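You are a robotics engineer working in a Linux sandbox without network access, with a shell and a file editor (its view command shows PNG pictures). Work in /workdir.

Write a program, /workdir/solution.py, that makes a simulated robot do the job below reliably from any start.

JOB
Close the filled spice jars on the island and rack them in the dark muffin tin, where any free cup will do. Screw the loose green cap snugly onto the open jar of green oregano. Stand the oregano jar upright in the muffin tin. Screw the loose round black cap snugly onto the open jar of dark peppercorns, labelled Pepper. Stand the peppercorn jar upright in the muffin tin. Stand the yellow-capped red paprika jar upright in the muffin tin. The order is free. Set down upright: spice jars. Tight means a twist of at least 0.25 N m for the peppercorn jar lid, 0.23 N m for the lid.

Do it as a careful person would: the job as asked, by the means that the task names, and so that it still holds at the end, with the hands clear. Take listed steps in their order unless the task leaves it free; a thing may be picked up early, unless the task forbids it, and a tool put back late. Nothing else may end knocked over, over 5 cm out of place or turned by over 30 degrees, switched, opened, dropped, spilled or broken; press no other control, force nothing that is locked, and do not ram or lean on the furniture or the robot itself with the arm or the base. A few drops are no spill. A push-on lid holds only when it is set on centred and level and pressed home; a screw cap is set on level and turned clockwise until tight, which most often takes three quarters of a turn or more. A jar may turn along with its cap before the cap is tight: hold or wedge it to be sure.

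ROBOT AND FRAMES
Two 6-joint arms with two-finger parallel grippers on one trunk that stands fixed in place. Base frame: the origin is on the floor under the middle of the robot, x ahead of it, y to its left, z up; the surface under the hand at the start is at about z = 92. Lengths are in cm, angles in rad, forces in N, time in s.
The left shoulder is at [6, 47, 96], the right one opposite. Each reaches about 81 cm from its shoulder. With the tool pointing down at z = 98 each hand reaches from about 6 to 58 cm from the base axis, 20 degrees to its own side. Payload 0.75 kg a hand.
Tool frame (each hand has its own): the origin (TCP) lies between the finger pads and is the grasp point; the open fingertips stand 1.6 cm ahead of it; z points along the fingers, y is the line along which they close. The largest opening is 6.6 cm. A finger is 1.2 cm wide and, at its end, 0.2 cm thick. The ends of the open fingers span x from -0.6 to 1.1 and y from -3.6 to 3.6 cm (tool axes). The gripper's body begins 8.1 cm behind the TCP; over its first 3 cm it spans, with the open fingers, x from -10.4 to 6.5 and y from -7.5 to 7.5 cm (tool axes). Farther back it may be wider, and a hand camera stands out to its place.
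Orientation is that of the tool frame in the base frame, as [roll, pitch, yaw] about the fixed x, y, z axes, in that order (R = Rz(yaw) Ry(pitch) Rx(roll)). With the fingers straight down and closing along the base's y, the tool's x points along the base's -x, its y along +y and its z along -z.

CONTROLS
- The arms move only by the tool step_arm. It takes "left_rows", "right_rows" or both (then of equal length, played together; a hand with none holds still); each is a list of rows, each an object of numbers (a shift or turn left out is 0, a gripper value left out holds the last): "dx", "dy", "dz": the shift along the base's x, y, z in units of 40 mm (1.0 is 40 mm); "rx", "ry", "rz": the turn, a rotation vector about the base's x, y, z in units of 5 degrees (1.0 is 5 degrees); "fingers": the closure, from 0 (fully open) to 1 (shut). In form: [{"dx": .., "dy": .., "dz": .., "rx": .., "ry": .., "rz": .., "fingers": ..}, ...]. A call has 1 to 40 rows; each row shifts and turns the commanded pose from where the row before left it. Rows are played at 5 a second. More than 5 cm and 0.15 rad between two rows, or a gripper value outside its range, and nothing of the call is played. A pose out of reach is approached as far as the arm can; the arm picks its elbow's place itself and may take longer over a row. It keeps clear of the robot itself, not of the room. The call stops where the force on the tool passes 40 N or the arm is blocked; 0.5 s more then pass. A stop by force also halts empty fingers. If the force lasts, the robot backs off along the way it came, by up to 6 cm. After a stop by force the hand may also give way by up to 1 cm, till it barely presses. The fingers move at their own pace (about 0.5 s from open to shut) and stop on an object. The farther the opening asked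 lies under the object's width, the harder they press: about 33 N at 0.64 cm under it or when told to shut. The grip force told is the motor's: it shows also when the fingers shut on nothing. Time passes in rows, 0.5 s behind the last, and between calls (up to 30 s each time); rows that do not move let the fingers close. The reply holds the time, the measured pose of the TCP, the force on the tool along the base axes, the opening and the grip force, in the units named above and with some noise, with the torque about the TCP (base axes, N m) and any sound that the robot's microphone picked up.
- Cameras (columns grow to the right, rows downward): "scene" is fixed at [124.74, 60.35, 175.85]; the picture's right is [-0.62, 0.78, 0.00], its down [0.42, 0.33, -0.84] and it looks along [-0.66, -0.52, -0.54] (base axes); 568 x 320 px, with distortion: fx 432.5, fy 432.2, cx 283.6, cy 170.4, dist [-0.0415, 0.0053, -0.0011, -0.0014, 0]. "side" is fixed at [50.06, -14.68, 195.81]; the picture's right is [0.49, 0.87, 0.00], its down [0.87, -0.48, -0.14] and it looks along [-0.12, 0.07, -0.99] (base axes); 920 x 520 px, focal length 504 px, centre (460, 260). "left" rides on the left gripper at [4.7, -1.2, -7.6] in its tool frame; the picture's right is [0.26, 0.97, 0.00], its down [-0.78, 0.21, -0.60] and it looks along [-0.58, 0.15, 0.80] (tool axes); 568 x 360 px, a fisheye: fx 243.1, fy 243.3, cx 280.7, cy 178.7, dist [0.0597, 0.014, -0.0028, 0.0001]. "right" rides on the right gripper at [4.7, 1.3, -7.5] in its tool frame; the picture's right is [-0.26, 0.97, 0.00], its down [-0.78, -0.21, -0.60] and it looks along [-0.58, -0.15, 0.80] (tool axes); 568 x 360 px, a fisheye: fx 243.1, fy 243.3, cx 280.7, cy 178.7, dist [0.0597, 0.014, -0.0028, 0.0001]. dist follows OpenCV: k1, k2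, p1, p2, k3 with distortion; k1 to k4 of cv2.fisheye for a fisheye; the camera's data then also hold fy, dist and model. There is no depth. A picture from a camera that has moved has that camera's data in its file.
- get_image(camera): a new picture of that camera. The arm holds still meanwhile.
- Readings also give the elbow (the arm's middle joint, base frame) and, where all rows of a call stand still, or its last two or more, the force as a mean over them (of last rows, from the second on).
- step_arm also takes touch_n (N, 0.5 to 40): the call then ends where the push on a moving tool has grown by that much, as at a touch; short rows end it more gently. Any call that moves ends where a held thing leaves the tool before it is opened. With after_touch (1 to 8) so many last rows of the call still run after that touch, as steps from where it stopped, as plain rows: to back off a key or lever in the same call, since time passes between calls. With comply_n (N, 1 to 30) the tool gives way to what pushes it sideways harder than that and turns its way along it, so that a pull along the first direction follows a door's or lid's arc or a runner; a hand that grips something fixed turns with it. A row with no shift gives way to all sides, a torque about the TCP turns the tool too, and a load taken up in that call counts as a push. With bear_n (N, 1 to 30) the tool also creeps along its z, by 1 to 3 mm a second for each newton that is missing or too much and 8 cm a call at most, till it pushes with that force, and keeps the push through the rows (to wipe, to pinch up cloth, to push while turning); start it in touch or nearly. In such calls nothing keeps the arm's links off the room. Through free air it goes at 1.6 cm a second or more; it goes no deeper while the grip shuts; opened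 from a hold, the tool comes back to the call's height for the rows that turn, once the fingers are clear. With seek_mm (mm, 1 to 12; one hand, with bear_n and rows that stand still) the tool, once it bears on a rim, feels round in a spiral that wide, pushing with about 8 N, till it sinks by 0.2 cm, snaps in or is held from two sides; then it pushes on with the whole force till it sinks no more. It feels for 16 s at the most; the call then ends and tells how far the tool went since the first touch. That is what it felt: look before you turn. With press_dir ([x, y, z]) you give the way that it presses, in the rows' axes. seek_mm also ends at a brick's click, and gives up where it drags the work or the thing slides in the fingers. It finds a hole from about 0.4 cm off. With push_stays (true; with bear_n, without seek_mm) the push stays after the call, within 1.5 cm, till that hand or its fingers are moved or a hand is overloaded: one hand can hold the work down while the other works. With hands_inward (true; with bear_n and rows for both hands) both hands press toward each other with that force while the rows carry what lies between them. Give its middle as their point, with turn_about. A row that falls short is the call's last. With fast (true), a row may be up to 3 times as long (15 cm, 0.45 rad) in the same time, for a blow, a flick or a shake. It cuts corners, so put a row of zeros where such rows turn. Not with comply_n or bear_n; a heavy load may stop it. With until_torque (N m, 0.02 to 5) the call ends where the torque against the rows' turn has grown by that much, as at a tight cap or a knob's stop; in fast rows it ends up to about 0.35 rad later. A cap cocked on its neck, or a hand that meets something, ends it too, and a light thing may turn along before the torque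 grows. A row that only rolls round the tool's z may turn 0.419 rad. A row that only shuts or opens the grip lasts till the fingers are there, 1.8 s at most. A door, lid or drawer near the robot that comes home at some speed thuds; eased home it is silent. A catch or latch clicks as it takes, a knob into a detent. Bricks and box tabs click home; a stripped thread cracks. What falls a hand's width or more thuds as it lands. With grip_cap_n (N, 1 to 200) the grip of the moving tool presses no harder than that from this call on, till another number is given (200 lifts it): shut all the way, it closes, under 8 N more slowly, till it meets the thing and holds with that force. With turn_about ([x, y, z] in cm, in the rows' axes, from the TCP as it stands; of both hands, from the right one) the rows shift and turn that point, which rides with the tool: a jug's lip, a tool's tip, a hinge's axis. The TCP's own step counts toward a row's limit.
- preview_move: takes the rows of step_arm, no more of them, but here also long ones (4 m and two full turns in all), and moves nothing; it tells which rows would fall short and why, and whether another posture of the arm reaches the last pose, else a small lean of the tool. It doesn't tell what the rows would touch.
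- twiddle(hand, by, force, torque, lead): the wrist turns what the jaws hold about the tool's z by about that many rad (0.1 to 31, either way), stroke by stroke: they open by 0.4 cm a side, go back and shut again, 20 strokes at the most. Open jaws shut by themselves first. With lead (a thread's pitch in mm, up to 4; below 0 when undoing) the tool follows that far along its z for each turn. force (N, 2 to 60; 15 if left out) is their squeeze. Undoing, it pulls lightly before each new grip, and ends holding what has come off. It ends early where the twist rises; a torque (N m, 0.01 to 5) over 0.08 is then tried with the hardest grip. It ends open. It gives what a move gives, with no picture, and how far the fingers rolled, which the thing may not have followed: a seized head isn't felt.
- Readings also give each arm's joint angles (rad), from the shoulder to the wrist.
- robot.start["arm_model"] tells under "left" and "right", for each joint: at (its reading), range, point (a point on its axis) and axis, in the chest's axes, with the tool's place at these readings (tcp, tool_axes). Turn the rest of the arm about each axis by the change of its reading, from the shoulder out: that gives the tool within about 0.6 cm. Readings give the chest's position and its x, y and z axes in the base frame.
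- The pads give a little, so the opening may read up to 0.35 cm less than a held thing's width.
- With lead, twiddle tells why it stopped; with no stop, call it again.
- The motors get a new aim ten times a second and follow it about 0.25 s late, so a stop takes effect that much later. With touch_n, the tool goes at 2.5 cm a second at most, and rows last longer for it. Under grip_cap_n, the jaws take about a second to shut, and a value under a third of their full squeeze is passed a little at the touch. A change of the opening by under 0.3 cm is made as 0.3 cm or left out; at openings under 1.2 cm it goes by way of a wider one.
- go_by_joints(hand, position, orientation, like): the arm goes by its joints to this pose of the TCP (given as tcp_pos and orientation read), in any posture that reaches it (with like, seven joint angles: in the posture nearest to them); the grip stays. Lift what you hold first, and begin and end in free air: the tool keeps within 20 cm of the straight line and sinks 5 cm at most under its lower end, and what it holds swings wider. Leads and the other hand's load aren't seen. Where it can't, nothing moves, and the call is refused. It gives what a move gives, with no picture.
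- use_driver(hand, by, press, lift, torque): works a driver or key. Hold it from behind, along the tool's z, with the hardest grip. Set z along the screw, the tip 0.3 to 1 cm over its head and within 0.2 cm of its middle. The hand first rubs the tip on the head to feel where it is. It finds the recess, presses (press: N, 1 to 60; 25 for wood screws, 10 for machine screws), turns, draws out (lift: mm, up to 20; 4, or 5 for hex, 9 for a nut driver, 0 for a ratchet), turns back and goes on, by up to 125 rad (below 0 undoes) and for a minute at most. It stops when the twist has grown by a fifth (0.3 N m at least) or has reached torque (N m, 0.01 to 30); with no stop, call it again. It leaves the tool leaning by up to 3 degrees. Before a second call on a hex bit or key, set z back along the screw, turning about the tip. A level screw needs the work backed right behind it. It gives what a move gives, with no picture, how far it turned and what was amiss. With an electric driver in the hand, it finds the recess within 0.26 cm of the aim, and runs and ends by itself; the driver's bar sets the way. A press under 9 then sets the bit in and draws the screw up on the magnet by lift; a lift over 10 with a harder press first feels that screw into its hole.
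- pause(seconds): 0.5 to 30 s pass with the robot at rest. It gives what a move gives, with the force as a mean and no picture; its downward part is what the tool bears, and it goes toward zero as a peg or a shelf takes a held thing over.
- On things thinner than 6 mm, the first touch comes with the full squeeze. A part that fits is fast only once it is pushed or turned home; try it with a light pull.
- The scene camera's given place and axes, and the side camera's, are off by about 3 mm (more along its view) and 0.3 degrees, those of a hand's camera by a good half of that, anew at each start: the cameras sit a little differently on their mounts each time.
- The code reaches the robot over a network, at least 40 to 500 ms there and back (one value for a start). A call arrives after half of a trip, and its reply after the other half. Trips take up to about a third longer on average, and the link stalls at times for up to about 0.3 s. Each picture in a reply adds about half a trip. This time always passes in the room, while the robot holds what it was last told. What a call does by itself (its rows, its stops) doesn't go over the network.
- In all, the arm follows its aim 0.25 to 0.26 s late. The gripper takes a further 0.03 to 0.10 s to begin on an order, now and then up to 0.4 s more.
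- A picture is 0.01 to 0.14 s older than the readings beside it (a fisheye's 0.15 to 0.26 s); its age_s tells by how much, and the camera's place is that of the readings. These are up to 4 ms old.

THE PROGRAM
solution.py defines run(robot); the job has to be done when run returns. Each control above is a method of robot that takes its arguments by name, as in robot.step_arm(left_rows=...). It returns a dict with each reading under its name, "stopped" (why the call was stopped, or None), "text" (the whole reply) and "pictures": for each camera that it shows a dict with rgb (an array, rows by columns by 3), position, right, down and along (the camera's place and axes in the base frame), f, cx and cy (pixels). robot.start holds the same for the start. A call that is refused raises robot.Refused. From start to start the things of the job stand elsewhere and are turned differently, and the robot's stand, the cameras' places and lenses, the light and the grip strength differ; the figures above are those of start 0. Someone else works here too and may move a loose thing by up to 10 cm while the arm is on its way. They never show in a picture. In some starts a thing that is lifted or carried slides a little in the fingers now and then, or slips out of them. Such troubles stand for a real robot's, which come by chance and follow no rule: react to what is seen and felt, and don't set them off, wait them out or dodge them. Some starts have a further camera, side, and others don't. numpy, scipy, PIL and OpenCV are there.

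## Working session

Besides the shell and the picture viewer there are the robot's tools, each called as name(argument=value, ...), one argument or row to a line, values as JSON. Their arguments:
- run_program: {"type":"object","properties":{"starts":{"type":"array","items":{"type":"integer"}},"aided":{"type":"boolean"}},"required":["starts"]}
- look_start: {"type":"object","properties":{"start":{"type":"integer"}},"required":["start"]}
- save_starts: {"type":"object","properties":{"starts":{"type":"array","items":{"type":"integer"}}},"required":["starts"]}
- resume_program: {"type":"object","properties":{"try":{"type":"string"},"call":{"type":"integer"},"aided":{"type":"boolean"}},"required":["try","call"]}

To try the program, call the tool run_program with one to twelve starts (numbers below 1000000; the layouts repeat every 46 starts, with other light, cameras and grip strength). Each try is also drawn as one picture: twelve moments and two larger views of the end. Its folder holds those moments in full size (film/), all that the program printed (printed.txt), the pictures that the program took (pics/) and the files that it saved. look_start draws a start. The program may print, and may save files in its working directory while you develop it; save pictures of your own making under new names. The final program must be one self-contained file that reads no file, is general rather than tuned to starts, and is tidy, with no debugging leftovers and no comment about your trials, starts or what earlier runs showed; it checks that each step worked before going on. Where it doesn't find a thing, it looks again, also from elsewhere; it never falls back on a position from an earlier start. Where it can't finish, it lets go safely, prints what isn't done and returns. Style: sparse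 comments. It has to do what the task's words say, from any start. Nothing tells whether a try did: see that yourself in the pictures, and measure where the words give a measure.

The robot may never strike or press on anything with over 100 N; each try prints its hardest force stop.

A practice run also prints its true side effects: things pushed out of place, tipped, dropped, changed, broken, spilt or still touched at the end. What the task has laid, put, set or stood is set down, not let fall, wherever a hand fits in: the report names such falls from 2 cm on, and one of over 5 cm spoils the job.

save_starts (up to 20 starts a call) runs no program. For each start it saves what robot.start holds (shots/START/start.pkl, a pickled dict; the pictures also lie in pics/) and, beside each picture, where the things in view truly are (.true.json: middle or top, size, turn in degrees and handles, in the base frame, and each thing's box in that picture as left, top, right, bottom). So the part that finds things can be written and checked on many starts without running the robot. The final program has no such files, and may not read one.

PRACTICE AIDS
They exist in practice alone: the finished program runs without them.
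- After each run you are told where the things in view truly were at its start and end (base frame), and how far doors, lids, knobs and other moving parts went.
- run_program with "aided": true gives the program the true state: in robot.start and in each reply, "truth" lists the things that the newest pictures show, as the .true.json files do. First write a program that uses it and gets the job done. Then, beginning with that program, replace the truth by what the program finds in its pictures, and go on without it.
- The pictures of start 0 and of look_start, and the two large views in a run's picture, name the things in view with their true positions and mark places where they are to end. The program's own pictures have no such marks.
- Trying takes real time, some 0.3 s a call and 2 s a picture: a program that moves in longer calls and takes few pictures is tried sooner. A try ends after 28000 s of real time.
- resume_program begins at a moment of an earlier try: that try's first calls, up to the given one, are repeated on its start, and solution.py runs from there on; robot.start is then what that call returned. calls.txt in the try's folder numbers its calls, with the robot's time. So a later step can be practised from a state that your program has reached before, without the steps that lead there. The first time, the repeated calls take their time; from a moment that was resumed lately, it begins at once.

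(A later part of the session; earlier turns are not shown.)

View /workdir/dev/m1.png

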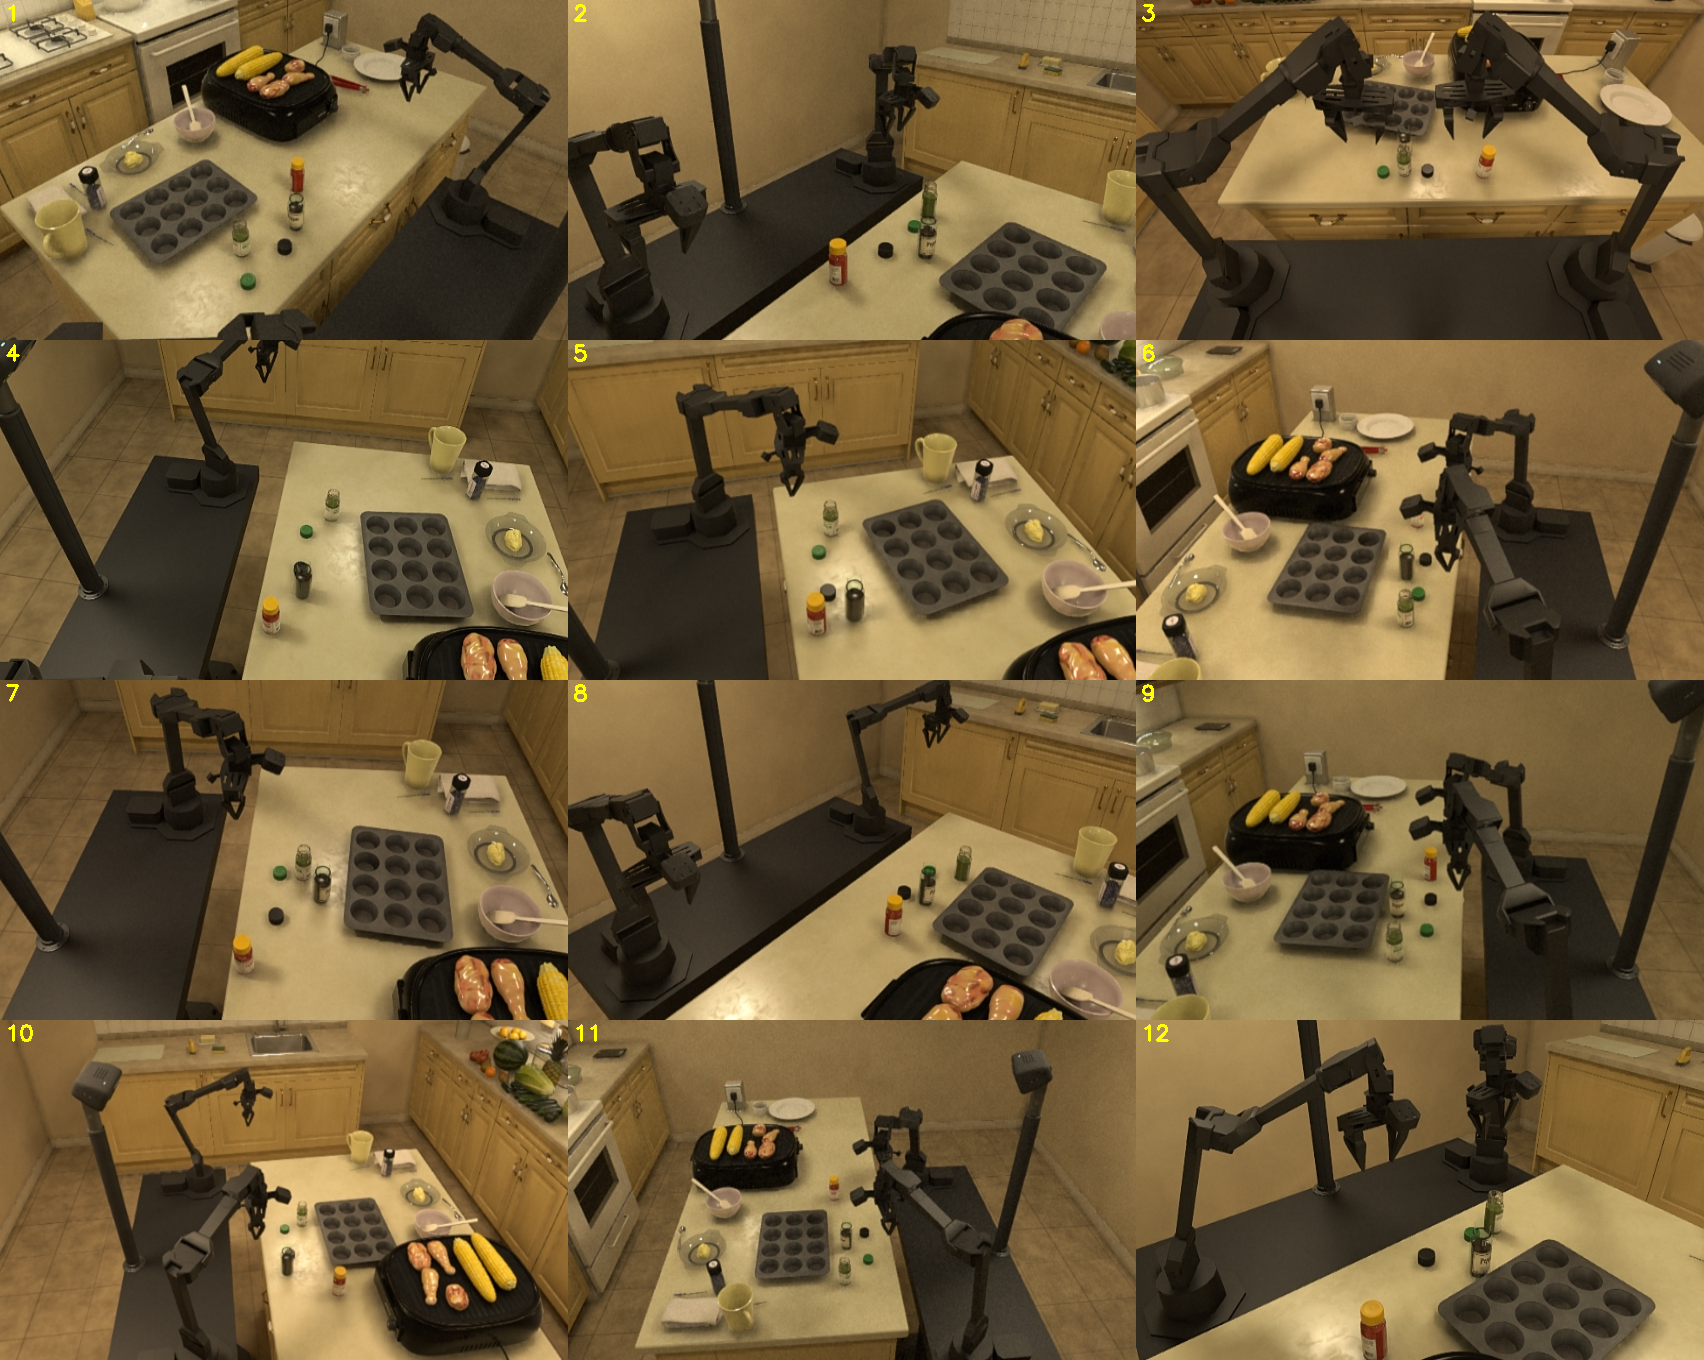

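View /workdir/dev/m2.png

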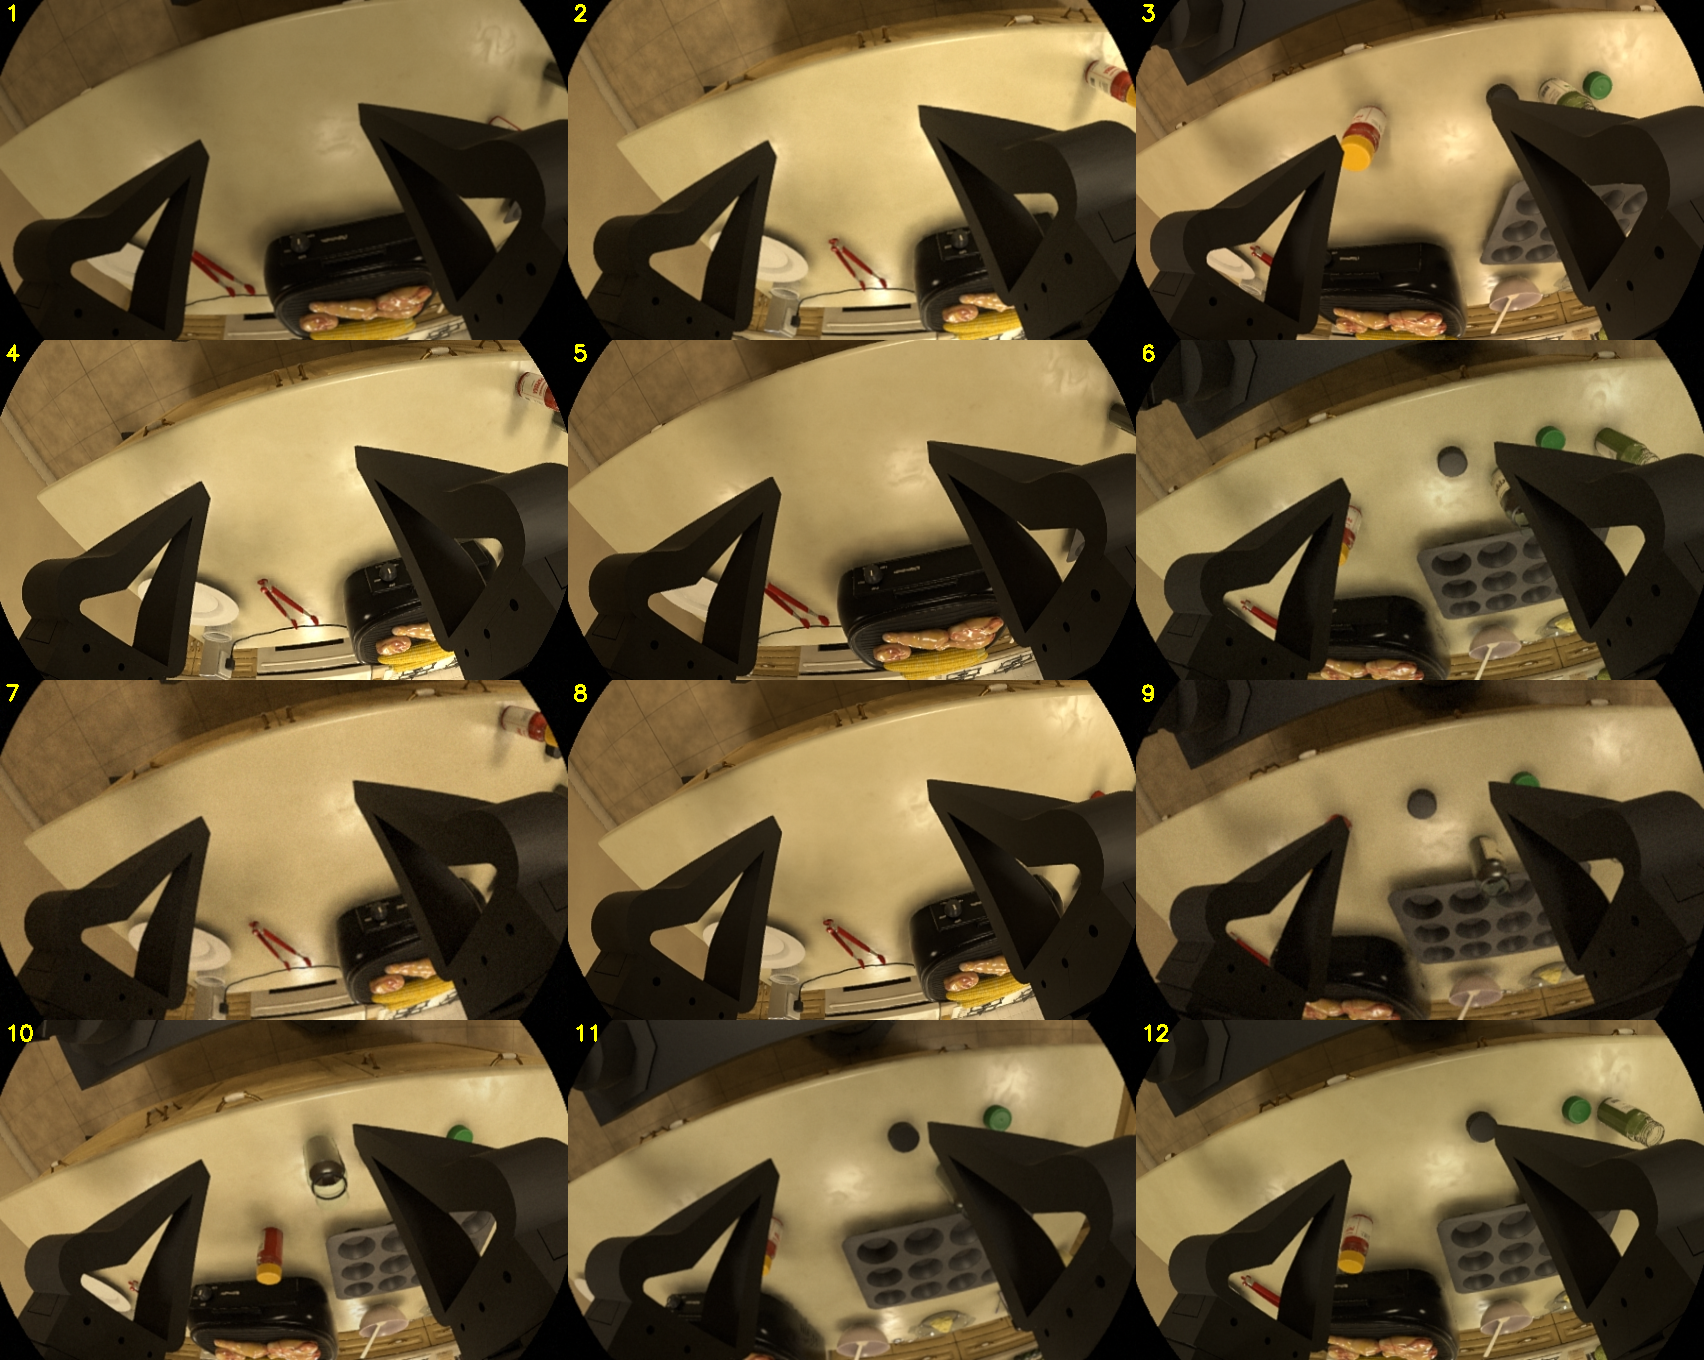

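save_starts(
  starts=[20,21,22,23,24,25,26,27,28,29,30,31,32,33,34,35,36,37,38,39],
)

```text
shots/20: start.pkl, pics/000_scene.true.json, pics/000_right.true.json, pics/000_left.true.json, pics/000_side.true.json
shots/21: start.pkl, pics/000_scene.true.json, pics/000_right.true.json, pics/000_left.true.json, pics/000_side.true.json
shots/22: start.pkl, pics/000_scene.true.json, pics/000_right.true.json, pics/000_left.true.json, pics/000_side.true.json
shots/23: start.pkl, pics/000_scene.true.json, pics/000_right.true.json, pics/000_left.true.json, pics/000_side.true.json
shots/24: start.pkl, pics/000_scene.true.json, pics/000_right.true.json, pics/000_left.true.json, pics/000_side.true.json
shots/25: start.pkl, pics/000_scene.true.json, pics/000_right.true.json, pics/000_left.true.json, pics/000_side.true.json
shots/26: start.pkl, pics/000_scene.true.json, pics/000_right.true.json, pics/000_left.true.json, pics/000_side.true.json
shots/27: start.pkl, pics/000_scene.true.json, pics/000_right.true.json, pics/000_left.true.json, pics/000_side.true.json
shots/28: start.pkl, pics/000_scene.true.json, pics/000_right.true.json, pics/000_left.true.json, pics/000_side.true.json
shots/29: start.pkl, pics/000_scene.true.json, pics/000_right.true.json, pics/000_left.true.json, pics/000_side.true.json
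shots/30: start.pkl, pics/000_scene.true.json, pics/000_right.true.json, pics/000_left.true.json, pics/000_side.true.json
shots/31: start.pkl, pics/000_scene.true.json, pics/000_right.true.json, pics/000_left.true.json, pics/000_side.true.json
shots/32: start.pkl, pics/000_scene.true.json, pics/000_right.true.json, pics/000_left.true.json, pics/000_side.true.json
shots/33: start.pkl, pics/000_scene.true.json, pics/000_right.true.json, pics/000_left.true.json, pics/000_side.true.json
shots/34: start.pkl, pics/000_scene.true.json, pics/000_right.true.json, pics/000_left.true.json, pics/000_side.true.json
shots/35: start.pkl, pics/000_scene.true.json, pics/000_right.true.json, pics/000_left.true.json, pics/000_side.true.json
shots/36: start.pkl, pics/000_scene.true.json, pics/000_right.true.json, pics/000_left.true.json, pics/000_side.true.json
shots/37: start.pkl, pics/000_scene.true.json, pics/000_right.true.json, pics/000_left.true.json, pics/000_side.true.json
shots/38: start.pkl, pics/000_scene.true.json, pics/000_right.true.json, pics/000_left.true.json, pics/000_side.true.json
shots/39: start.pkl, pics/000_scene.true.json, pics/000_right.true.json, pics/000_left.true.json, pics/000_side.true.json
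```

save_starts(
  starts=[40,41,42,43,44,45,46,47,48,49,50,51,52,53],
)

```text
shots/40: start.pkl, pics/000_scene.true.json, pics/000_right.true.json, pics/000_left.true.json, pics/000_side.true.json
shots/41: start.pkl, pics/000_scene.true.json, pics/000_right.true.json, pics/000_left.true.json, pics/000_side.true.json
shots/42: start.pkl, pics/000_scene.true.json, pics/000_right.true.json, pics/000_left.true.json, pics/000_side.true.json
shots/43: start.pkl, pics/000_scene.true.json, pics/000_right.true.json, pics/000_left.true.json, pics/000_side.true.json
shots/44: start.pkl, pics/000_scene.true.json, pics/000_right.true.json, pics/000_left.true.json, pics/000_side.true.json
shots/45: start.pkl, pics/000_scene.true.json, pics/000_right.true.json, pics/000_left.true.json, pics/000_side.true.json
shots/46: start.pkl, pics/000_scene.true.json, pics/000_right.true.json, pics/000_left.true.json, pics/000_side.true.json
shots/47: start.pkl, pics/000_scene.true.json, pics/000_right.true.json, pics/000_left.true.json, pics/000_side.true.json
shots/48: start.pkl, pics/000_scene.true.json, pics/000_right.true.json, pics/000_left.true.json, pics/000_side.true.json
shots/49: start.pkl, pics/000_scene.true.json, pics/000_right.true.json, pics/000_left.true.json, pics/000_side.true.json
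shots/50: start.pkl, pics/000_scene.true.json, pics/000_right.true.json, pics/000_left.true.json, pics/000_side.true.json
shots/51: start.pkl, pics/000_scene.true.json, pics/000_right.true.json, pics/000_left.true.json, pics/000_side.true.json
shots/52: start.pkl, pics/000_scene.true.json, pics/000_right.true.json, pics/000_left.true.json, pics/000_side.true.json
shots/53: start.pkl, pics/000_scene.true.json, pics/000_right.true.json, pics/000_left.true.json, pics/000_side.true.json
```

```bash
cd /workdir; cat > dev/summ2.py <<'E'
import pickle, json, glob, sys, os
import numpy as np
def things(s):
    th={}
    for f in glob.glob(f'shots/{s}/pics/*.true.json'):
        for t in json.load(open(f))['things']:
            th[(t['name'],tuple(t['centre']))]=t
    o={}
    jars=[t for t in th.values() if t['name']=='spice jar']
    jars.sort(key=lambda t:t['centre'][1])
    for t in th.values():
        n=t['name']
        if n=='muffin tin': o['tin']=t
        elif n=='peppercorn jar': o['pep']=t
        elif n=='peppercorn jar lid': o['blk']=t
        elif n=='lid': o['grn' if t['centre'][2]<96 else 'yel']=t
        elif n!='spice jar' and 'size' in t: o[n]=t
    if len(jars)==2: o['pap'],o['ore']=jars
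    return o
if __name__=='__main__':
  for s in sorted(int(x) for x in os.listdir('shots')):
    d=pickle.load(open(f'shots/{s}/start.pkl','rb'))
    o=things(s)
    f=lambda k:'%s %4.0f %4.0f'%(k,*o[k]['centre'][:2]) if k in o else k+'    -    -'
    print('%2d'%s, *[f(k) for k in ['ore','grn','pep','blk','pap','tin']], '%4.0f'%o['tin']['yaw'],'L',np.round(d['left_tcp_pos']).astype(int),'R',np.round(d['right_tcp_pos']).astype(int),'side',np.round(d['pictures']['side']['position']).astype(int), set(o)-{'ore','grn','pep','blk','pap','tin','yel'} or '', o['tin']['foot_top_z'][0])
E
python3 dev/summ2.py
```

```text
 0 ore   41   16 grn   35    5 pep   39  -16 blk   35   -9 pap   38  -24 tin   63    3  -97 L [ 27  11 115] R [ 26 -12 117] side [ 50 -15 196]  92.0
 1 ore   43   16 grn    -    - pep   38   -1 blk    -    - pap   47  -13 tin   66   16   85 L [ 22  69 114] R [ 30 -47 116] side [ 59  11 218]  92.0
 2 ore   40   25 grn   40   17 pep   48    9 blk   40    3 pap   37  -12 tin   72   15  -97 L [ 28  22 115] R [ 30 -47 116] side [  -6 -118  130]  92.0
 3 ore   35    4 grn   35   11 pep   43    4 blk   35   -3 pap   34  -20 tin   65   11   73 L [ 26  13 115] R [ 27 -11 115] side [ 26   0 200]  92.0
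 4 ore   47   30 grn    -    - pep   41    1 blk    -    - pap   35  -10 tin   70   15   96 L [ 20  70 114] R [ 30 -47 116] side [ 52  -5 220]  92.0
 5 ore   40   26 grn   35   19 pep   40   -2 blk   35    5 pap   31   -4 tin   64   11  100 L [ 29  20 115] R [ 30 -47 116] side [-40  63 231]  92.0
 6 ore   37   12 grn   35    2 pep   40   -5 blk   35  -12 pap   40  -30 tin   62   -4  -90 L [ 27  12 115] R [ 26 -13 115] side [ 47  11 194]  92.0
 7 ore   46   18 grn   40   18 pep   51   10 blk   40    4 pap   34  -10 tin   72   16  -96 L [ 30  18 115] R [ 30 -47 116] side [ 71   9 197]  92.0
 8 ore   54   30 grn    -    - pep   52   13 blk    -    - pap   52   -2 tin   73   20  -90 L [ 19  71 114] R [ 30 -47 116] side [ 76  13 222]  92.0
 9 ore   42   11 grn   35    1 pep   44   -6 blk   35  -13 pap   36  -26 tin   62   -5  -90 L [ 28   9 115] R [ 27 -11 115] side [ 33   6 194]  92.0
10 ore   48    4 grn   40    1 pep   38  -21 blk   40  -13 pap   54  -32 tin   67   -5  -90 L [ 30  47 116] R [ 27 -23 115] side [ 57 -12 201]  92.0
11 ore   44   20 grn   35   11 pep   42    3 blk   35   -3 pap   46  -27 tin   62    2   90 L [ 30  18 115] R [ 28  -9 115] side [ 58  14 192]  92.0
12 ore   36   17 grn   35   11 pep   45    4 blk   35   -3 pap   49  -25 tin   62    5  -90 L [ 29  20 115] R [ 27  -9 115] side [ 30 -78 143]  92.0
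13 ore   30   18 grn   29   11 pep   33    4 blk   29   -3 pap   32  -14 tin   61   13   85 L [ 29  20 115] R [ 30 -47 116] side [ 42   6 198]  92.0
14 ore   44   24 grn   35   22 pep   34   -2 blk   35    8 pap   39  -14 tin   67   22   95 L [ 30  20 115] R [ 30 -47 116] side [ 48  32 196]  92.0
15 ore   41   10 grn   35   18 pep   46   -6 blk   35    4 pap   44  -14 tin   66   16   90 L [ 26  13 115] R [ 28  -7 115] side [ 33 -19 191]  92.0
16 ore   39   14 grn   35    3 pep   36  -21 blk   35  -11 pap   45  -25 tin   62   -3  -90 L [ 28   8 115] R [ 26 -12 115] side [ 20 -26 190]  92.0
17 ore   48   31 grn   40   21 pep   38   13 blk   40    7 pap   47  -17 tin   69   16   90 L [ 30  29 115] R [ 30 -47 116] side [ 54   3 200]  92.0
18 ore   36   50 grn   35   41 pep   38   35 blk   35   27 pap   45   13 tin   66   39  179 L [ 28  31 118] R [ 30 -47 116] side [-39  34 143]  92.0
19 ore   37   14 grn   29   11 pep   37   -1 blk   29   -3 pap   30  -19 tin   64   -6  175 L [ 27  11 115] R [ 26 -12 115] side [ 54 -14 202]  92.0
20 ore   47    8 grn   40   -4 pep   48  -15 blk   40  -18 pap   40  -34 tin   71  -13   77 L [ 30  47 116] R [ 26 -14 115] side [ 40 -15 209]  92.0
21 ore   41   60 grn   35   54 pep   39   31 blk   35   40 pap   35   21 tin   64   42  176 L [ 30  33 118] R [ 30 -47 116] side [ 64  32 211]  92.0
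22 ore   42   19 grn   40   11 pep   47   -2 blk   40   -3 pap   44  -15 tin   67   15  -87 L [ 29  21 115] R [ 30 -47 116] side [ 55   8 200]  92.0
23 ore   44   18 grn   35   14 pep   45    7 blk   35    0 pap   37  -23 tin   68   15  -97 L [ 26  14 115] R [ 28  -7 115] side [-51 153 234]  92.0
24 ore   39    4 grn   35   -3 pep   43   -7 blk   35  -17 pap   38  -38 tin   65  -11  -93 L [ 30  47 116] R [ 30 -19 115] side [ 44  16 205]  92.0
25 ore   37   -4 grn   27   11 pep   28  -12 blk   27   -3 pap   39  -21 tin   59    4 -103 L [ 30  47 116] R [ 26 -13 115] side [  1 -85 188]  92.0
26 ore   40   24 grn   35   14 pep   41   -2 blk   35    0 pap   34   -5 tin   67   14  -96 L [ 28  22 115] R [ 30 -47 116] side [-25  44 125]  92.0
27 ore   42   31 grn   40   19 pep   40   -2 blk   40    5 pap   38  -12 tin   67   13  -90 L [ 30  20 115] R [ 30 -47 116] side [ 28   3 198]  92.0
28 ore   37   46 grn   35   39 pep   44   28 blk   35   25 pap   33    9 tin   62   33  -90 L [ 29  37 119] R [ 30 -47 116] side [-47  27 131]  92.0
29 ore   42   29 grn   35   17 pep   34   10 blk   35    3 pap   36  -16 tin   65   10   78 L [ 27  23 115] R [ 30 -47 116] side [-19  45 138]  92.0
30 ore   39   17 grn   35    6 pep   41   -4 blk   35   -8 pap   31  -18 tin   65    8 -103 L [ 27  11 115] R [ 27 -11 115] side [ 55 -11 200]  92.0
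31 ore   44   35 grn   47   26 pep   56    8 blk   47   12 pap   45   -7 tin   74   20  -90 L [ 29  30 115] R [ 30 -47 116] side [-13 101 140]  92.0
32 ore   55   25 grn    -    - pep   42    5 blk    -    - pap   49  -11 tin   76   22  -80 L [ 20  70 114] R [ 30 -47 116] side [ 52  25 224]  92.0
33 ore   44   30 grn   40   18 pep   47   -5 blk   40    4 pap   37  -12 tin   69   15  -99 L [ 30  20 115] R [ 30 -47 116] side [-45  53 234]  92.0
34 ore   51   27 grn   40   23 pep   48    6 blk   40    9 pap   56   -9 tin   72   18  100 L [ 30  20 115] R [ 30 -47 116] side [ 55  15 202]  92.0
35 ore   44   52 grn   35   43 pep   31   23 blk   35   29 pap   42   12 tin   62   37  -90 L [ 28  35 118] R [ 30 -47 116] side [ 38  21 208]  92.0
36 ore   54   35 grn    -    - pep   46   14 blk    -    - pap   51  -14 tin   72   16  -90 L [ 19  71 114] R [ 30 -47 116] side [ 48  -5 223]  92.0
37 ore   38   20 grn   33   11 pep   35    4 blk   33   -3 pap   45  -25 tin   62   -0   17 L [ 29  20 115] R [ 30 -47 116] side [ 35 -11 202]  92.0
38 ore   40   31 grn   35   20 pep   44    8 blk   35    6 pap   45  -11 tin   66   10   98 L [ 29  30 115] R [ 30 -47 116] side [ 34   7 199]  92.0
39 ore   49  -20 grn   35  -18 pep   51  -44 blk   35  -32 pap   45  -57 tin   68  -16   86 L [ 30  47 116] R [ 30 -46 115] side [-68 -72 141]  92.0
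40 ore   36   24 grn   35   16 pep   34   -8 blk   35    2 pap   50  -21 tin   66   10 -101 L [ 30  19 115] R [ 28  -7 115] side [ 36 -21 231]  92.0
41 ore   42   26 grn   40   19 pep   39   -2 blk   40    5 pap   43  -13 tin   72   18  -82 L [ 27  23 115] R [ 30 -47 116] side [ 28 -91 136]  92.0
42 ore   31   14 grn   32   21 pep   43   11 blk   32    7 pap   43  -15 tin   68   12  -88 L [ 30  18 115] R [ 30 -47 116] side [ 47  21 196]  92.0
43 ore   44   11 grn   40   17 pep   48   -7 blk   40    3 pap   44  -20 tin   70   10  -87 L [ 27  11 115] R [ 26 -12 115] side [ 47  -7 196]  92.0
44 ore   44   27 grn   40   16 pep   49    8 blk   40    2 pap   55  -19 tin   67   10  -90 L [ 28  22 115] R [ 30 -47 116] side [ 67   8 196]  92.0
45 ore   49   25 grn    -    - pep   51    6 blk    -    - pap   47   -9 tin   70   15  -90 L [ 21  70 114] R [ 30 -47 116] side [ 28  -9 219]  92.0
46 ore   41   16 grn   35    5 pep   39  -16 blk   35   -9 pap   38  -24 tin   63    3  -97 L [ 27  11 115] R [ 27 -11 115] side [ 52  20 194]  92.0
47 ore   43   16 grn   35   22 pep   38   -1 blk   35    8 pap   47  -13 tin   66   16   85 L [ 30  19 115] R [ 30 -47 116] side [  1 -79 139]  92.0
48 ore   40   25 grn   40   17 pep   48    9 blk   40    3 pap   37  -12 tin   72   15  -97 L [ 30  19 117] R [ 30 -47 116] side [   5 -131  211]  92.0
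49 ore   35    4 grn   35   11 pep   43    4 blk   35   -3 pap   34  -20 tin   65   11   73 L [ 26  13 115] R [ 27 -12 115] side [ 37 -15 200]  92.0
50 ore   47   30 grn   40   22 pep   41    1 blk   40    8 pap   35  -10 tin   70   15   96 L [ 31  28 115] R [ 30 -47 116] side [ 24  11 196]  92.0
51 ore   40   26 grn   35   19 pep   40   -2 blk   35    5 pap   31   -4 tin   64   11  100 L [ 29  20 115] R [ 30 -47 116] side [-23  56 192]  92.0
52 ore   37   12 grn   35    2 pep   40   -5 blk   35  -12 pap   40  -30 tin   62   -4  -90 L [ 28   7 115] R [ 26 -12 115] side [ 17 164 227]  92.0
53 ore   46   18 grn   40   18 pep   51   10 blk   40    4 pap   34  -10 tin   72   16  -96 L [ 31  18 115] R [ 28  -7 115] side [ 61  19 202]  92.0
```

```bash
cd /workdir; cat > solution.py <<'E'
import numpy as np, pickle, os, time
def run(robot):
    print(os.getcwd(), [a for a in dir(robot) if not a.startswith('_')])
    log=[robot.start]
    print(robot.start.keys()); print(robot.start.get('truth'))
    r=robot.step_arm(left_rows=[{'dz':0.5}]*4, right_rows=[{'dz':0.5}]*4); log.append(r)
    print(r['text']); print(r.keys(), r['pictures'].keys())
    r=robot.get_image(camera='left'); log.append(r)
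    print(r['text']); print(r.keys(), r['pictures'].keys())
    r=robot.pause(seconds=1); log.append(r)
    print(r['text']); print(r.keys())
    r=robot.preview_move(left_rows=[{'dx':5,'dz':-3},{'dx':5,'dz':-1},{'dx':5}]); log.append(r)
    print(r['text']); print(r.keys())
    r=robot.step_arm(left_rows=[{'dx':0.5}]*6); log.append(r)
    print(r['text'])
    r=robot.step_arm(left_rows=[{}]*3); log.append(r)
    print(r['text'])
    r=robot.step_arm(left_rows=[{}]*3); log.append(r)
    print(r['text'])
    r=robot.get_image(camera='left'); log.append(r)
    r=robot.get_image(camera='scene'); log.append(r)
    pickle.dump(log,open('log.pkl','wb'))
E
```

```text
(no output)
```

run_program(
  starts=[0],
  aided=true,
)

```text
start 0: the program ran to its end; ended at 7 s after 9 calls; force stops 0; side effects: none; picture: runs/004_start0/film.png
truly, at the start (base frame, cm): spice jar middle [40.9, 16.2, 97.0], turned 44.0 degrees; muffin tin middle [63.3, 3.1, 93.6], turned -97.0 degrees; peppercorn jar middle [38.6, -15.5, 98.1], turned 143.0 degrees; spice jar middle [37.6, -23.7, 97.0], turned 14.0 degrees; lid middle [37.6, -23.7, 101.4], turned 14.0 degrees; lid middle [35.0, 5.0, 92.9], turned -90.0 degrees; peppercorn jar lid middle [35.0, -9.0, 93.1], turned -90.0 degrees; left island drawer middle [46.4, 21.0, 77.6], slid to 0.0 (shut 0.0, open 37.0)
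truly, at the end (base frame, cm): spice jar middle [40.9, 16.2, 97.0], turned 44.0 degrees; muffin tin middle [63.3, 3.1, 93.6], turned -97.0 degrees; peppercorn jar middle [38.6, -15.5, 98.1], turned 143.0 degrees; spice jar middle [37.6, -23.7, 97.0], turned 14.0 degrees; lid middle [37.6, -23.7, 101.4], turned 14.0 degrees; lid middle [35.0, 5.0, 92.9], turned -90.0 degrees; peppercorn jar lid middle [35.0, -9.0, 93.1], turned -90.0 degrees
truly, parts that move: left island drawer slides from 0 (shut) to 370 (open) mm: 0 at the start, 0 to 0 on the way, 0 at the end
t_force: [-13.4, 20.8, -20.2]
left_moment: [-0.34, -0.12, -0.04]
left_opening: 6.6
left_gripper_force: 0.1
left_joint angles: [1.03, 0.429, 0.0, 0.522, 0.0, 2.197, 1.028]
left_elbow: [15.22, 31.69, 120.8]
left hand out of reach, approached as far as the arm can: row 1 (row 1: joint 5 at its end (1 is at the shoulder); short by 1.0 cm and 0.0 rad)
right_tcp_pos: [26.41, -12.07, 119.44]
right_orientation: [-3.136, -0.004, -3.142]
right_ft_force: [-10.0, -17.0, -16.1]
right_moment: [0.2, -0.19, -0.04]
right_opening: 6.6
right_gripper_force: 0.0
right_joint angles: [1.042, 0.361, 0.0, 0.588, 0.002, 2.197, 1.042]
right_elbow: [14.21, -32.99, 122.0]
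left joints allow a turn about the tool's z of: [4.014, -1.92]
chest position: [0.0, 0.0, 96.0]
chest axes: [[1.0, 0.0, 0.0], [0.0, 1.0, 0.0], [0.0, 0.0, 1.0]]
clock: 5.3
left_tcp_pos: [27.74, 10.84, 118.27]
left_orientation: [3.136, -0.002, 3.142]
left_ft_force: [-12.8, 18.8, -18.1]
left_mean force: [-12.27, 18.91, -19.24]
left_moment: [-0.28, -0.14, -0.01]
left_opening: 6.6
left_gripper_force: 0.1
left_joint angles: [1.03, 0.429, 0.0, 0.52, 0.0, 2.197, 1.028]
left_elbow: [15.22, 31.69, 120.8]
right_tcp_pos: [26.41, -12.07, 119.45]
right_orientation: [-3.138, -0.004, -3.142]
right_ft_force: [-8.6, -14.5, -15.3]
right_mean force: [-9.88, -15.5, -15.87]
right_moment: [0.21, -0.16, -0.05]
right_opening: 6.6
right_gripper_force: 0.0
right_joint angles: [1.042, 0.361, 0.0, 0.588, 0.002, 2.199, 1.042]
right_elbow: [14.21, -32.99, 122.0]
left joints allow a turn about the tool's z of: [4.014, -1.92]
chest position: [0.0, 0.0, 96.0]
chest axes: [[1.0, 0.0, 0.0], [0.0, 1.0, 0.0], [0.0, 0.0, 1.0]]
clock: 6.6
left_tcp_pos: [27.75, 10.84, 118.29]
left_orientation: [3.138, -0.002, 3.142]
left_ft_force: [-10.7, 16.7, -15.9]
left_mean force: [-11.28, 17.25, -16.9]
left_moment: [-0.32, -0.09, -0.03]
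left_opening: 6.6
left_gripper_force: 0.0
left_joint angles: [1.03, 0.429, 0.0, 0.52, 0.0, 2.197, 1.028]
left_elbow: [15.19, 31.59, 120.79]
right_tcp_pos: [26.41, -12.06, 119.45]
right_orientation: [-3.138, -0.004, -3.142]
right_ft_force: [-9.1, -13.9, -13.8]
right_mean force: [-8.83, -13.86, -14.23]
right_moment: [0.18, -0.15, -0.01]
right_opening: 6.6
right_gripper_force: 0.0
right_joint angles: [1.042, 0.361, 0.0, 0.586, 0.002, 2.199, 1.042]
right_elbow: [14.2, -33.0, 121.89]
left joints allow a turn about the tool's z of: [4.014, -1.92]
chest position: [0.0, 0.0, 96.0]
chest axes: [[1.0, 0.0, 0.0], [0.0, 1.0, 0.0], [0.0, 0.0, 1.0]]
```

```bash
cd /workdir; ls runs/004_start0 runs/004_start0/*/ ; cat runs/004_start0/calls.txt; grep -v -e '^right_' -e '^chest' -e elbow -e opening -e gripper_force runs/004_start0/printed.txt | cut -c1-700 | head -70
```

```text
runs/004_start0:
calls.txt
film
film.png
log.pkl
pics
printed.txt
solution.py

runs/004_start0/film/:
00_0s.png
01_0s.png
02_5s.png
03_5s.png
04_5s.png
05_5s.png
06_7s.png
07_7s.png
08_7s.png
09_7s.png
10_7s.png
11_7s.png

runs/004_start0/pics/:
000_left.json
000_left.png
000_right.json
000_right.png
000_scene.json
000_scene.png
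000_side.json
000_side.png
002_left.json
002_left.png
009_left.json
009_left.png
010_scene.json
010_scene.png
1 1.1 s step_arm
2 1.3 s get_image
3 3.0 s pause
4 3.2 s preview_move
5 4.0 s step_arm
6 5.3 s step_arm
7 6.6 s step_arm
8 6.8 s get_image
9 7.1 s get_image
/workdir/runs/004_start0 ['Refused', 'start']
[{'name': 'spice jar', 'centre': [40.9, 16.2, 97.0], 'size': [4.3, 4.3, 10.0], 'yaw': 44.0, 'tilt': 0, 'foot_top_z': [92.0, 102.0]}, {'name': 'muffin tin', 'centre': [63.3, 3.1, 93.6], 'size': [35.0, 26.5, 3.3], 'yaw': -97.0, 'tilt': 0, 'foot_top_z': [92.0, 95.3]}, {'name': 'peppercorn jar', 'centre': [38.6, -15.5, 98.1], 'size': [4.6, 4.6, 12.3], 'yaw': 143.0, 'tilt': 0, 'foot_top_z': [92.0, 104.3]}, {'name': 'spice jar', 'centre': [37.6, -23.7, 97.0], 'size': [4.3, 4.3, 10.0], 'yaw': 14.0, 'tilt': 0, 'foot_top_z': [92.0, 102.0]}, {'name': 'lid', 'centre': [37.6, -23.7, 101.4], 'size': [3.9, 3.9, 1.8], 'yaw': 14.0, 'tilt': 0, 'foot_top_z': [100.5, 102.3]}, {'name': 'lid', 'centre': [35.0, 5
clock: 1.1
left_tcp_pos: [26.97, 10.77, 118.45]
left_orientation: [3.138, -0.002, 3.142]
left_ft_force: [-12.4, 20.4, -19.5]
left_moment: [-0.37, -0.08, -0.07]
left_joint angles: [1.045, 0.408, 0.0, 0.55, 0.0, 2.187, 1.045]
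left hand out of reach, approached as far as the arm can: row 2 (row 2: joint 5 at its end (1 is at the shoulder); short by 0.7 cm and 0.0 rad)
right hand out of reach, approached as far as the arm can: row 2 (row 2: joint 5 at its end (1 is at the shoulder); short by 1.8 cm and 0.0 rad)
left joints allow a turn about the tool's z of: [4.014, -1.92]
right joints allow a turn about the tool's z of: [1.92, -4.014]
taken
dict_keys(['stopped', 'text', 'taken', 'truth', 'pictures']) dict_keys(['left'])
clock: 3.0
left_tcp_pos: [26.98, 10.76, 118.49]
left_orientation: [3.138, -0.002, 3.142]
left_ft_force: [-10.3, 19.0, -17.8]
left_mean force: [-11.03, 19.74, -19.42]
left_moment: [-0.34, -0.1, -0.06]
left_joint angles: [1.045, 0.414, 0.0, 0.539, 0.0, 2.192, 1.045]
left hand would fall short: row 1, 2, 3 (row 1: the arm is stretched; short by 8.1 cm and 0.0 rad; no clear posture reaches the last pose from here)
dict_keys(['stopped', 'text', 'left hand would fall short', 'truth', 'pictures'])
clock: 4.0
left_tcp_pos: [27.72, 10.83, 118.26]
left_orientation: [3.136, -0.002, 3.14]
left_ft_force: [-13.4, 20.8, -20.2]
left_moment: [-0.34, -0.12, -0.04]
left_joint angles: [1.03, 0.429, 0.0, 0.522, 0.0, 2.197, 1.028]
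left hand out of reach, approached as far as the arm can: row 1 (row 1: joint 5 at its end (1 is at the shoulder); short by 1.0 cm and 0.0 rad)
left joints allow a turn about the tool's z of: [4.014, -1.92]
clock: 5.3
left_tcp_pos: [27.74, 10.84, 118.27]
left_orientation: [3.136, -0.002, 3.142]
left_ft_force: [-12.8, 18.8, -18.1]
left_mean force: [-12.27, 18.91, -19.24]
left_moment: [-0.28, -0.14, -0.01]
left_joint angles: [1.03, 0.429, 0.0, 0.52, 0.0, 2.197, 1.028]
left joints allow a turn about the tool's z of: [4.014, -1.92]
clock: 6.6
left_tcp_pos: [27.75, 10.84, 118.29]
left_orientation: [3.138, -0.002, 3.142]
left_ft_force: [-10.7, 16.7, -15.9]
left_mean force: [-11.28, 17.25, -16.9]
left_moment: [-0.32, -0.09, -0.03]
left_joint angles: [1.03, 0.429, 0.0, 0.52, 0.0, 2.197, 1.028]
left joints allow a turn about the tool's z of: [4.014, -1.92]
```

```bash
cd /workdir; cat > dev/lib0.py <<'E'
import numpy as np, pickle, os, time
from scipy.spatial.transform import Rotation as Rot
SH={'left':np.array([6,47,96.]),'right':np.array([6,-47,96.])}
def rv(v): return Rot.from_rotvec(v).as_matrix()
def lg(R): return Rot.from_matrix(R).as_rotvec()
def frame(az,pitch,roll):
    # pitch: rad below horizontal; roll about tool z
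    z=np.array([np.cos(az)*np.cos(pitch),np.sin(az)*np.cos(pitch),-np.sin(pitch)])
    y=np.array([-np.sin(az),np.cos(az),0]); x=np.cross(y,z)
    return np.column_stack([x,y,z])@rv([0,0,roll])
def azim(h,p): d=p-SH[h]; return np.arctan2(d[1],d[0])
class Bot:
    def __init__(s,robot):
        s.r=robot; s.last=robot.start; s.log=[('start',{},robot.start)]
        s.cmd={h:s.pose(h) for h in SH}
    def pose(s,h):
        return np.array(s.last[h+'_tcp_pos']),Rot.from_euler('xyz',s.last[h+'_orientation']).as_matrix()
    def call(s,name,**k):
        r=getattr(s.r,name)(**k)
        if 'left_tcp_pos' in r: s.last=r
        s.log.append((name,dict(k,cmd=dict(s.cmd),state={a:b for a,b in s.last.items() if a not in('pictures','truth','text','arm_model')}),r))
        if r.get('stopped'): print('STOP',len(s.log)-1,name,r['stopped'])
        for l in r['text'].split('\n'):
            if 'out of reach' in l: print(len(s.log)-1,l)
        return r
    def cyl(s,h,p,R):
        az=azim(h,p); z=R[:,2]
        pitch=np.arctan2(-z[2],z[0]*np.cos(az)+z[1]*np.sin(az))
        E=frame(az,pitch,0).T@R
        roll=np.arctan2(E[1,0],E[0,0])
        return az,pitch,roll,frame(az,pitch,roll).T@R
    def go(s,h,p,R,step=2.5,astep=0.1,hold=0,**k):
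        p0,R0=s.cmd[h]; p=np.array(p,float)
        a0,pi0,r0,E0=s.cyl(h,p0,R0); a1,pi1,r1,E1=s.cyl(h,p,R)
        n=int(max(1,np.ceil(np.linalg.norm(p-p0)/step),np.ceil((abs(a1-a0)+abs(pi1-pi0)+abs(r1-r0))/astep)))
        rows=[];pp,RR=p0,R0
        for i in range(1,n+1):
            t=i/n; q=p0+(p-p0)*t
            Q=frame(azim(h,q),pi0+(pi1-pi0)*t,r0+(r1-r0)*t)@rv(lg(E0)*(1-t)+lg(E1)*t)
            d=(q-pp)/4; w=np.degrees(lg(Q@RR.T))/5
            rows.append(dict(zip(['dx','dy','dz','rx','ry','rz'],map(float,[*d,*w])))); pp,RR=q,Q
        rows+=[{}]*hold
        s.cmd[h]=(p,R)
        for i in range(0,len(rows),40): r=s.call('step_arm',**{h+'_rows':rows[i:i+40]},**k)
        return r
    def to(s,h,p,pitch,roll=0,**k):
        p=np.array(p,float)
        return s.go(h,p,frame(azim(h,p),np.radians(pitch),np.radians(roll)),**k)
    def err(s,h):
        p,R=s.pose(h); pc,Rc=s.cmd[h]
        return np.round(p-pc,2),np.round(np.degrees(lg(R@Rc.T)),1)
    def look(s,c): return s.call('get_image',camera=c)
    def save(s): pickle.dump(s.log,open('log.pkl','wb'))
E
cat > dev/e1.py <<'E'
def run(robot):
    b=Bot(robot)
    try:
        b.to('right',[25,-45,115],90)
        for h,sg in (('left',1),('right',-1)):
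            for (x,y,z,pi,ro) in [(33,20,112,90,0),(33,20,112,90,-45*sg),(33,20,112,90,-90*sg),(40,20,110,90,-45*sg),(44,25,110,90,-45*sg),(33,20,112,90,-45*sg),(25,25,112,90,-45*sg),(25,25,112,90,20*sg),(42,12,115,70,-30*sg),(50,8,115,60,-10*sg),(50,8,110,60,0),(45,8,112,45,0),(35,8,112,45,0),(35,0,112,25,0),(42,-5,112,25,0),(35,0,112,25,0),(35,25,112,60,-45*sg),(33,20,112,90,-45*sg)]:
                b.to(h,[x,y*sg,z],pi,ro,hold=2); b.look(h)
                print(h,x,y,z,pi,ro,*b.err(h),b.last[h+'_ft_force'],b.last[h+'_moment'],b.last[h+'_joint angles'])
                if pi==25 and x==42: b.look('scene'); b.look('side')
            b.to(h,[25,45*sg,115],90)
    finally: b.save()
E
cat dev/lib0.py dev/e1.py > solution.py
```

```text
(no output)
```

run_program(
  starts=[0],
  aided=true,
)

```text
start 0: the program ran to its end; ended at 112 s after 79 calls; force stops 0; side effects: none; picture: runs/005_start0/film.png
truly, at the start (base frame, cm): spice jar middle [40.9, 16.2, 97.0], turned 44.0 degrees; muffin tin middle [63.3, 3.1, 93.6], turned -97.0 degrees; peppercorn jar middle [38.6, -15.5, 98.1], turned 143.0 degrees; spice jar middle [37.6, -23.7, 97.0], turned 14.0 degrees; lid middle [37.6, -23.7, 101.4], turned 14.0 degrees; lid middle [35.0, 5.0, 92.9], turned -90.0 degrees; peppercorn jar lid middle [35.0, -9.0, 93.1], turned -90.0 degrees; left island drawer middle [46.4, 21.0, 77.6], slid to 0.0 (shut 0.0, open 37.0)
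truly, at the end (base frame, cm): spice jar middle [40.9, 16.2, 97.0], turned 44.0 degrees; muffin tin middle [63.3, 3.1, 93.6], turned -97.0 degrees; peppercorn jar middle [38.6, -15.5, 98.1], turned 143.0 degrees; spice jar middle [37.6, -23.7, 97.0], turned 14.0 degrees; lid middle [37.6, -23.7, 101.4], turned 14.0 degrees; grill dial middle [60.7, -51.3, 97.3], turned to 0.0 degrees (shut 0.0, open 230.0); peppercorn jar lid middle [35.0, -9.0, 93.1], turned -90.0 degrees; middle island drawer middle [46.4, -33.0, 77.6], slid to 0.0 (shut 0.0, open 37.0)
truly, parts that move: left island drawer slides from 0 (shut) to 370 (open) mm: 0 at the start, 0 to 0 on the way, 0 at the end; grill dial turns from 0 (shut) to 230 (open) degrees: 0 at the start, 0 to 0 on the way, 0 at the end; middle island drawer slides from 0 (shut) to 370 (open) mm: 0 at the start, 0 to 0 on the way, 0 at the end
3] [0.77, 0.091, 0.0, 1.25, 0.019, 1.801, -0.014]
right 33 20 112 90 45 [ 0.08 -0.33  0.12] [0.3 0.2 0.3] [6.0, 3.6, 7.1] [-0.08, 0.22, 0.04] [0.775, 0.096, 0.0, 1.248, 0.007, 1.799, 0.771]
right 33 20 112 90 90 [ 0.04 -0.36  0.11] [-0.3 -0.2  0.4] [-5.1, -4.9, -6.7] [0.29, -0.2, 0.09] [0.782, 0.096, 0.0, 1.248, -0.007, 1.801, 1.559]
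right 40 20 110 90 45 [-0.21 -0.42  0.24] [0.3 0.1 0.2] [-7.1, -4.9, -3.9] [-0.13, 0.17, 0.06] [0.663, 0.271, 0.0, 1.068, 0.005, 1.801, 0.775]
right 44 25 110 90 45 [-0.13 -0.46  0.18] [ 0.4 -0.2  0.1] [-18.0, -9.7, -12.0] [0.02, -0.26, -0.02] [0.515, 0.291, 0.0, 1.04, 0.005, 1.805, 0.773]
right 33 20 112 90 45 [ 0.41 -0.07 -0.47] [-0.2  0.7 -0.2] [14.4, 12.8, 8.4] [0.15, 0.0, 0.04] [0.773, 0.113, 0.0, 1.243, 0.005, 1.796, 0.778]
right 25 25 112 90 45 [ 0.29  0.07 -0.03] [-0.1  0.5 -0. ] [10.3, 10.6, 10.0] [-0.08, 0.18, 0.02] [0.85, -0.197, 0.0, 1.588, 0.005, 1.759, 0.777]
right 25 25 112 90 -20 [ 0.06 -0.2   0.03] [-0.2  1.5 -0.1] [5.6, 6.1, 4.4] [-0.04, 0.17, 0.0] [0.841, -0.201, 0.0, 1.59, 0.017, 1.772, -0.363]
right 42 12 115 70 30 [-0.18 -0.36 -0.05] [0.3 0.4 0.8] [-17.8, -15.0, -16.3] [0.18, -0.19, 0.01] [0.763, 0.325, 0.0, 0.864, 0.016, 1.607, 0.506]
right 50 8 115 60 10 [-0.3  -0.22 -0.28] [0.3 0.8 0.2] [-12.5, -9.4, -7.6] [0.17, -0.22, -0.04] [0.719, 0.686, 0.0, 0.295, 0.017, 1.644, 0.175]
right 50 8 110 60 0 [ 0.09  0.11 -1.91] [-0.9  2.2  0.5] [24.3, 22.0, 12.2] [-0.29, 0.22, -0.04] [0.719, 0.538, 0.0, 0.796, 0.021, 1.325, -0.012]
right 45 8 112 45 0 [ 0.36 -0.06 -1.62] [-1.   1.9  0.4] [16.4, 14.8, 6.9] [-0.33, 0.2, -0.02] [0.771, 0.199, 0.0, 1.346, 0.031, 0.848, -0.03]
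right 35 8 112 45 0 [ 0.18 -0.11 -1.11] [-0.6  1.5  0.5] [12.2, 13.7, 7.1] [-0.24, 0.28, 0.02] [0.916, -0.037, 0.0, 1.635, 0.037, 0.784, -0.035]
right 35 0 112 25 0 [-0.19 -0.57  0.5 ] [0.1 0.3 0.8] [0.4, 0.8, 5.9] [-0.37, 0.14, 0.05] [1.005, 0.033, 0.0, 1.7, 0.094, 0.278, -0.098]
right 42 -5 112 25 0 [-0.39 -0.38 -0.27] [-0.5  0.6  1.2] [-11.6, -15.3, -6.8] [0.31, -0.14, -0.03] [0.958, 0.311, 0.0, 1.339, 0.07, 0.372, -0.075]
right 35 0 112 25 0 [ 0.19  0.21 -1.42] [-1.4  1.2  0.6] [11.4, 14.5, 3.3] [-0.18, 0.16, 0.02] [1.011, 0.077, 0.0, 1.689, 0.07, 0.274, -0.072]
right 35 25 112 60 45 [-0.1  -0.06 -0.8 ] [-0.6  1.3  0.3] [0.1, 1.3, -9.2] [0.27, -0.22, 0.01] [0.644, -0.3, 0.0, 1.794, 0.01, 1.148, 0.773]
right 33 20 112 90 45 [-0.23 -0.52  0.3 ] [ 0.4 -0.1  0. ] [-12.0, -11.6, -12.2] [0.26, -0.2, 0.03] [0.778, 0.08, 0.0, 1.26, 0.005, 1.796, 0.778]
```

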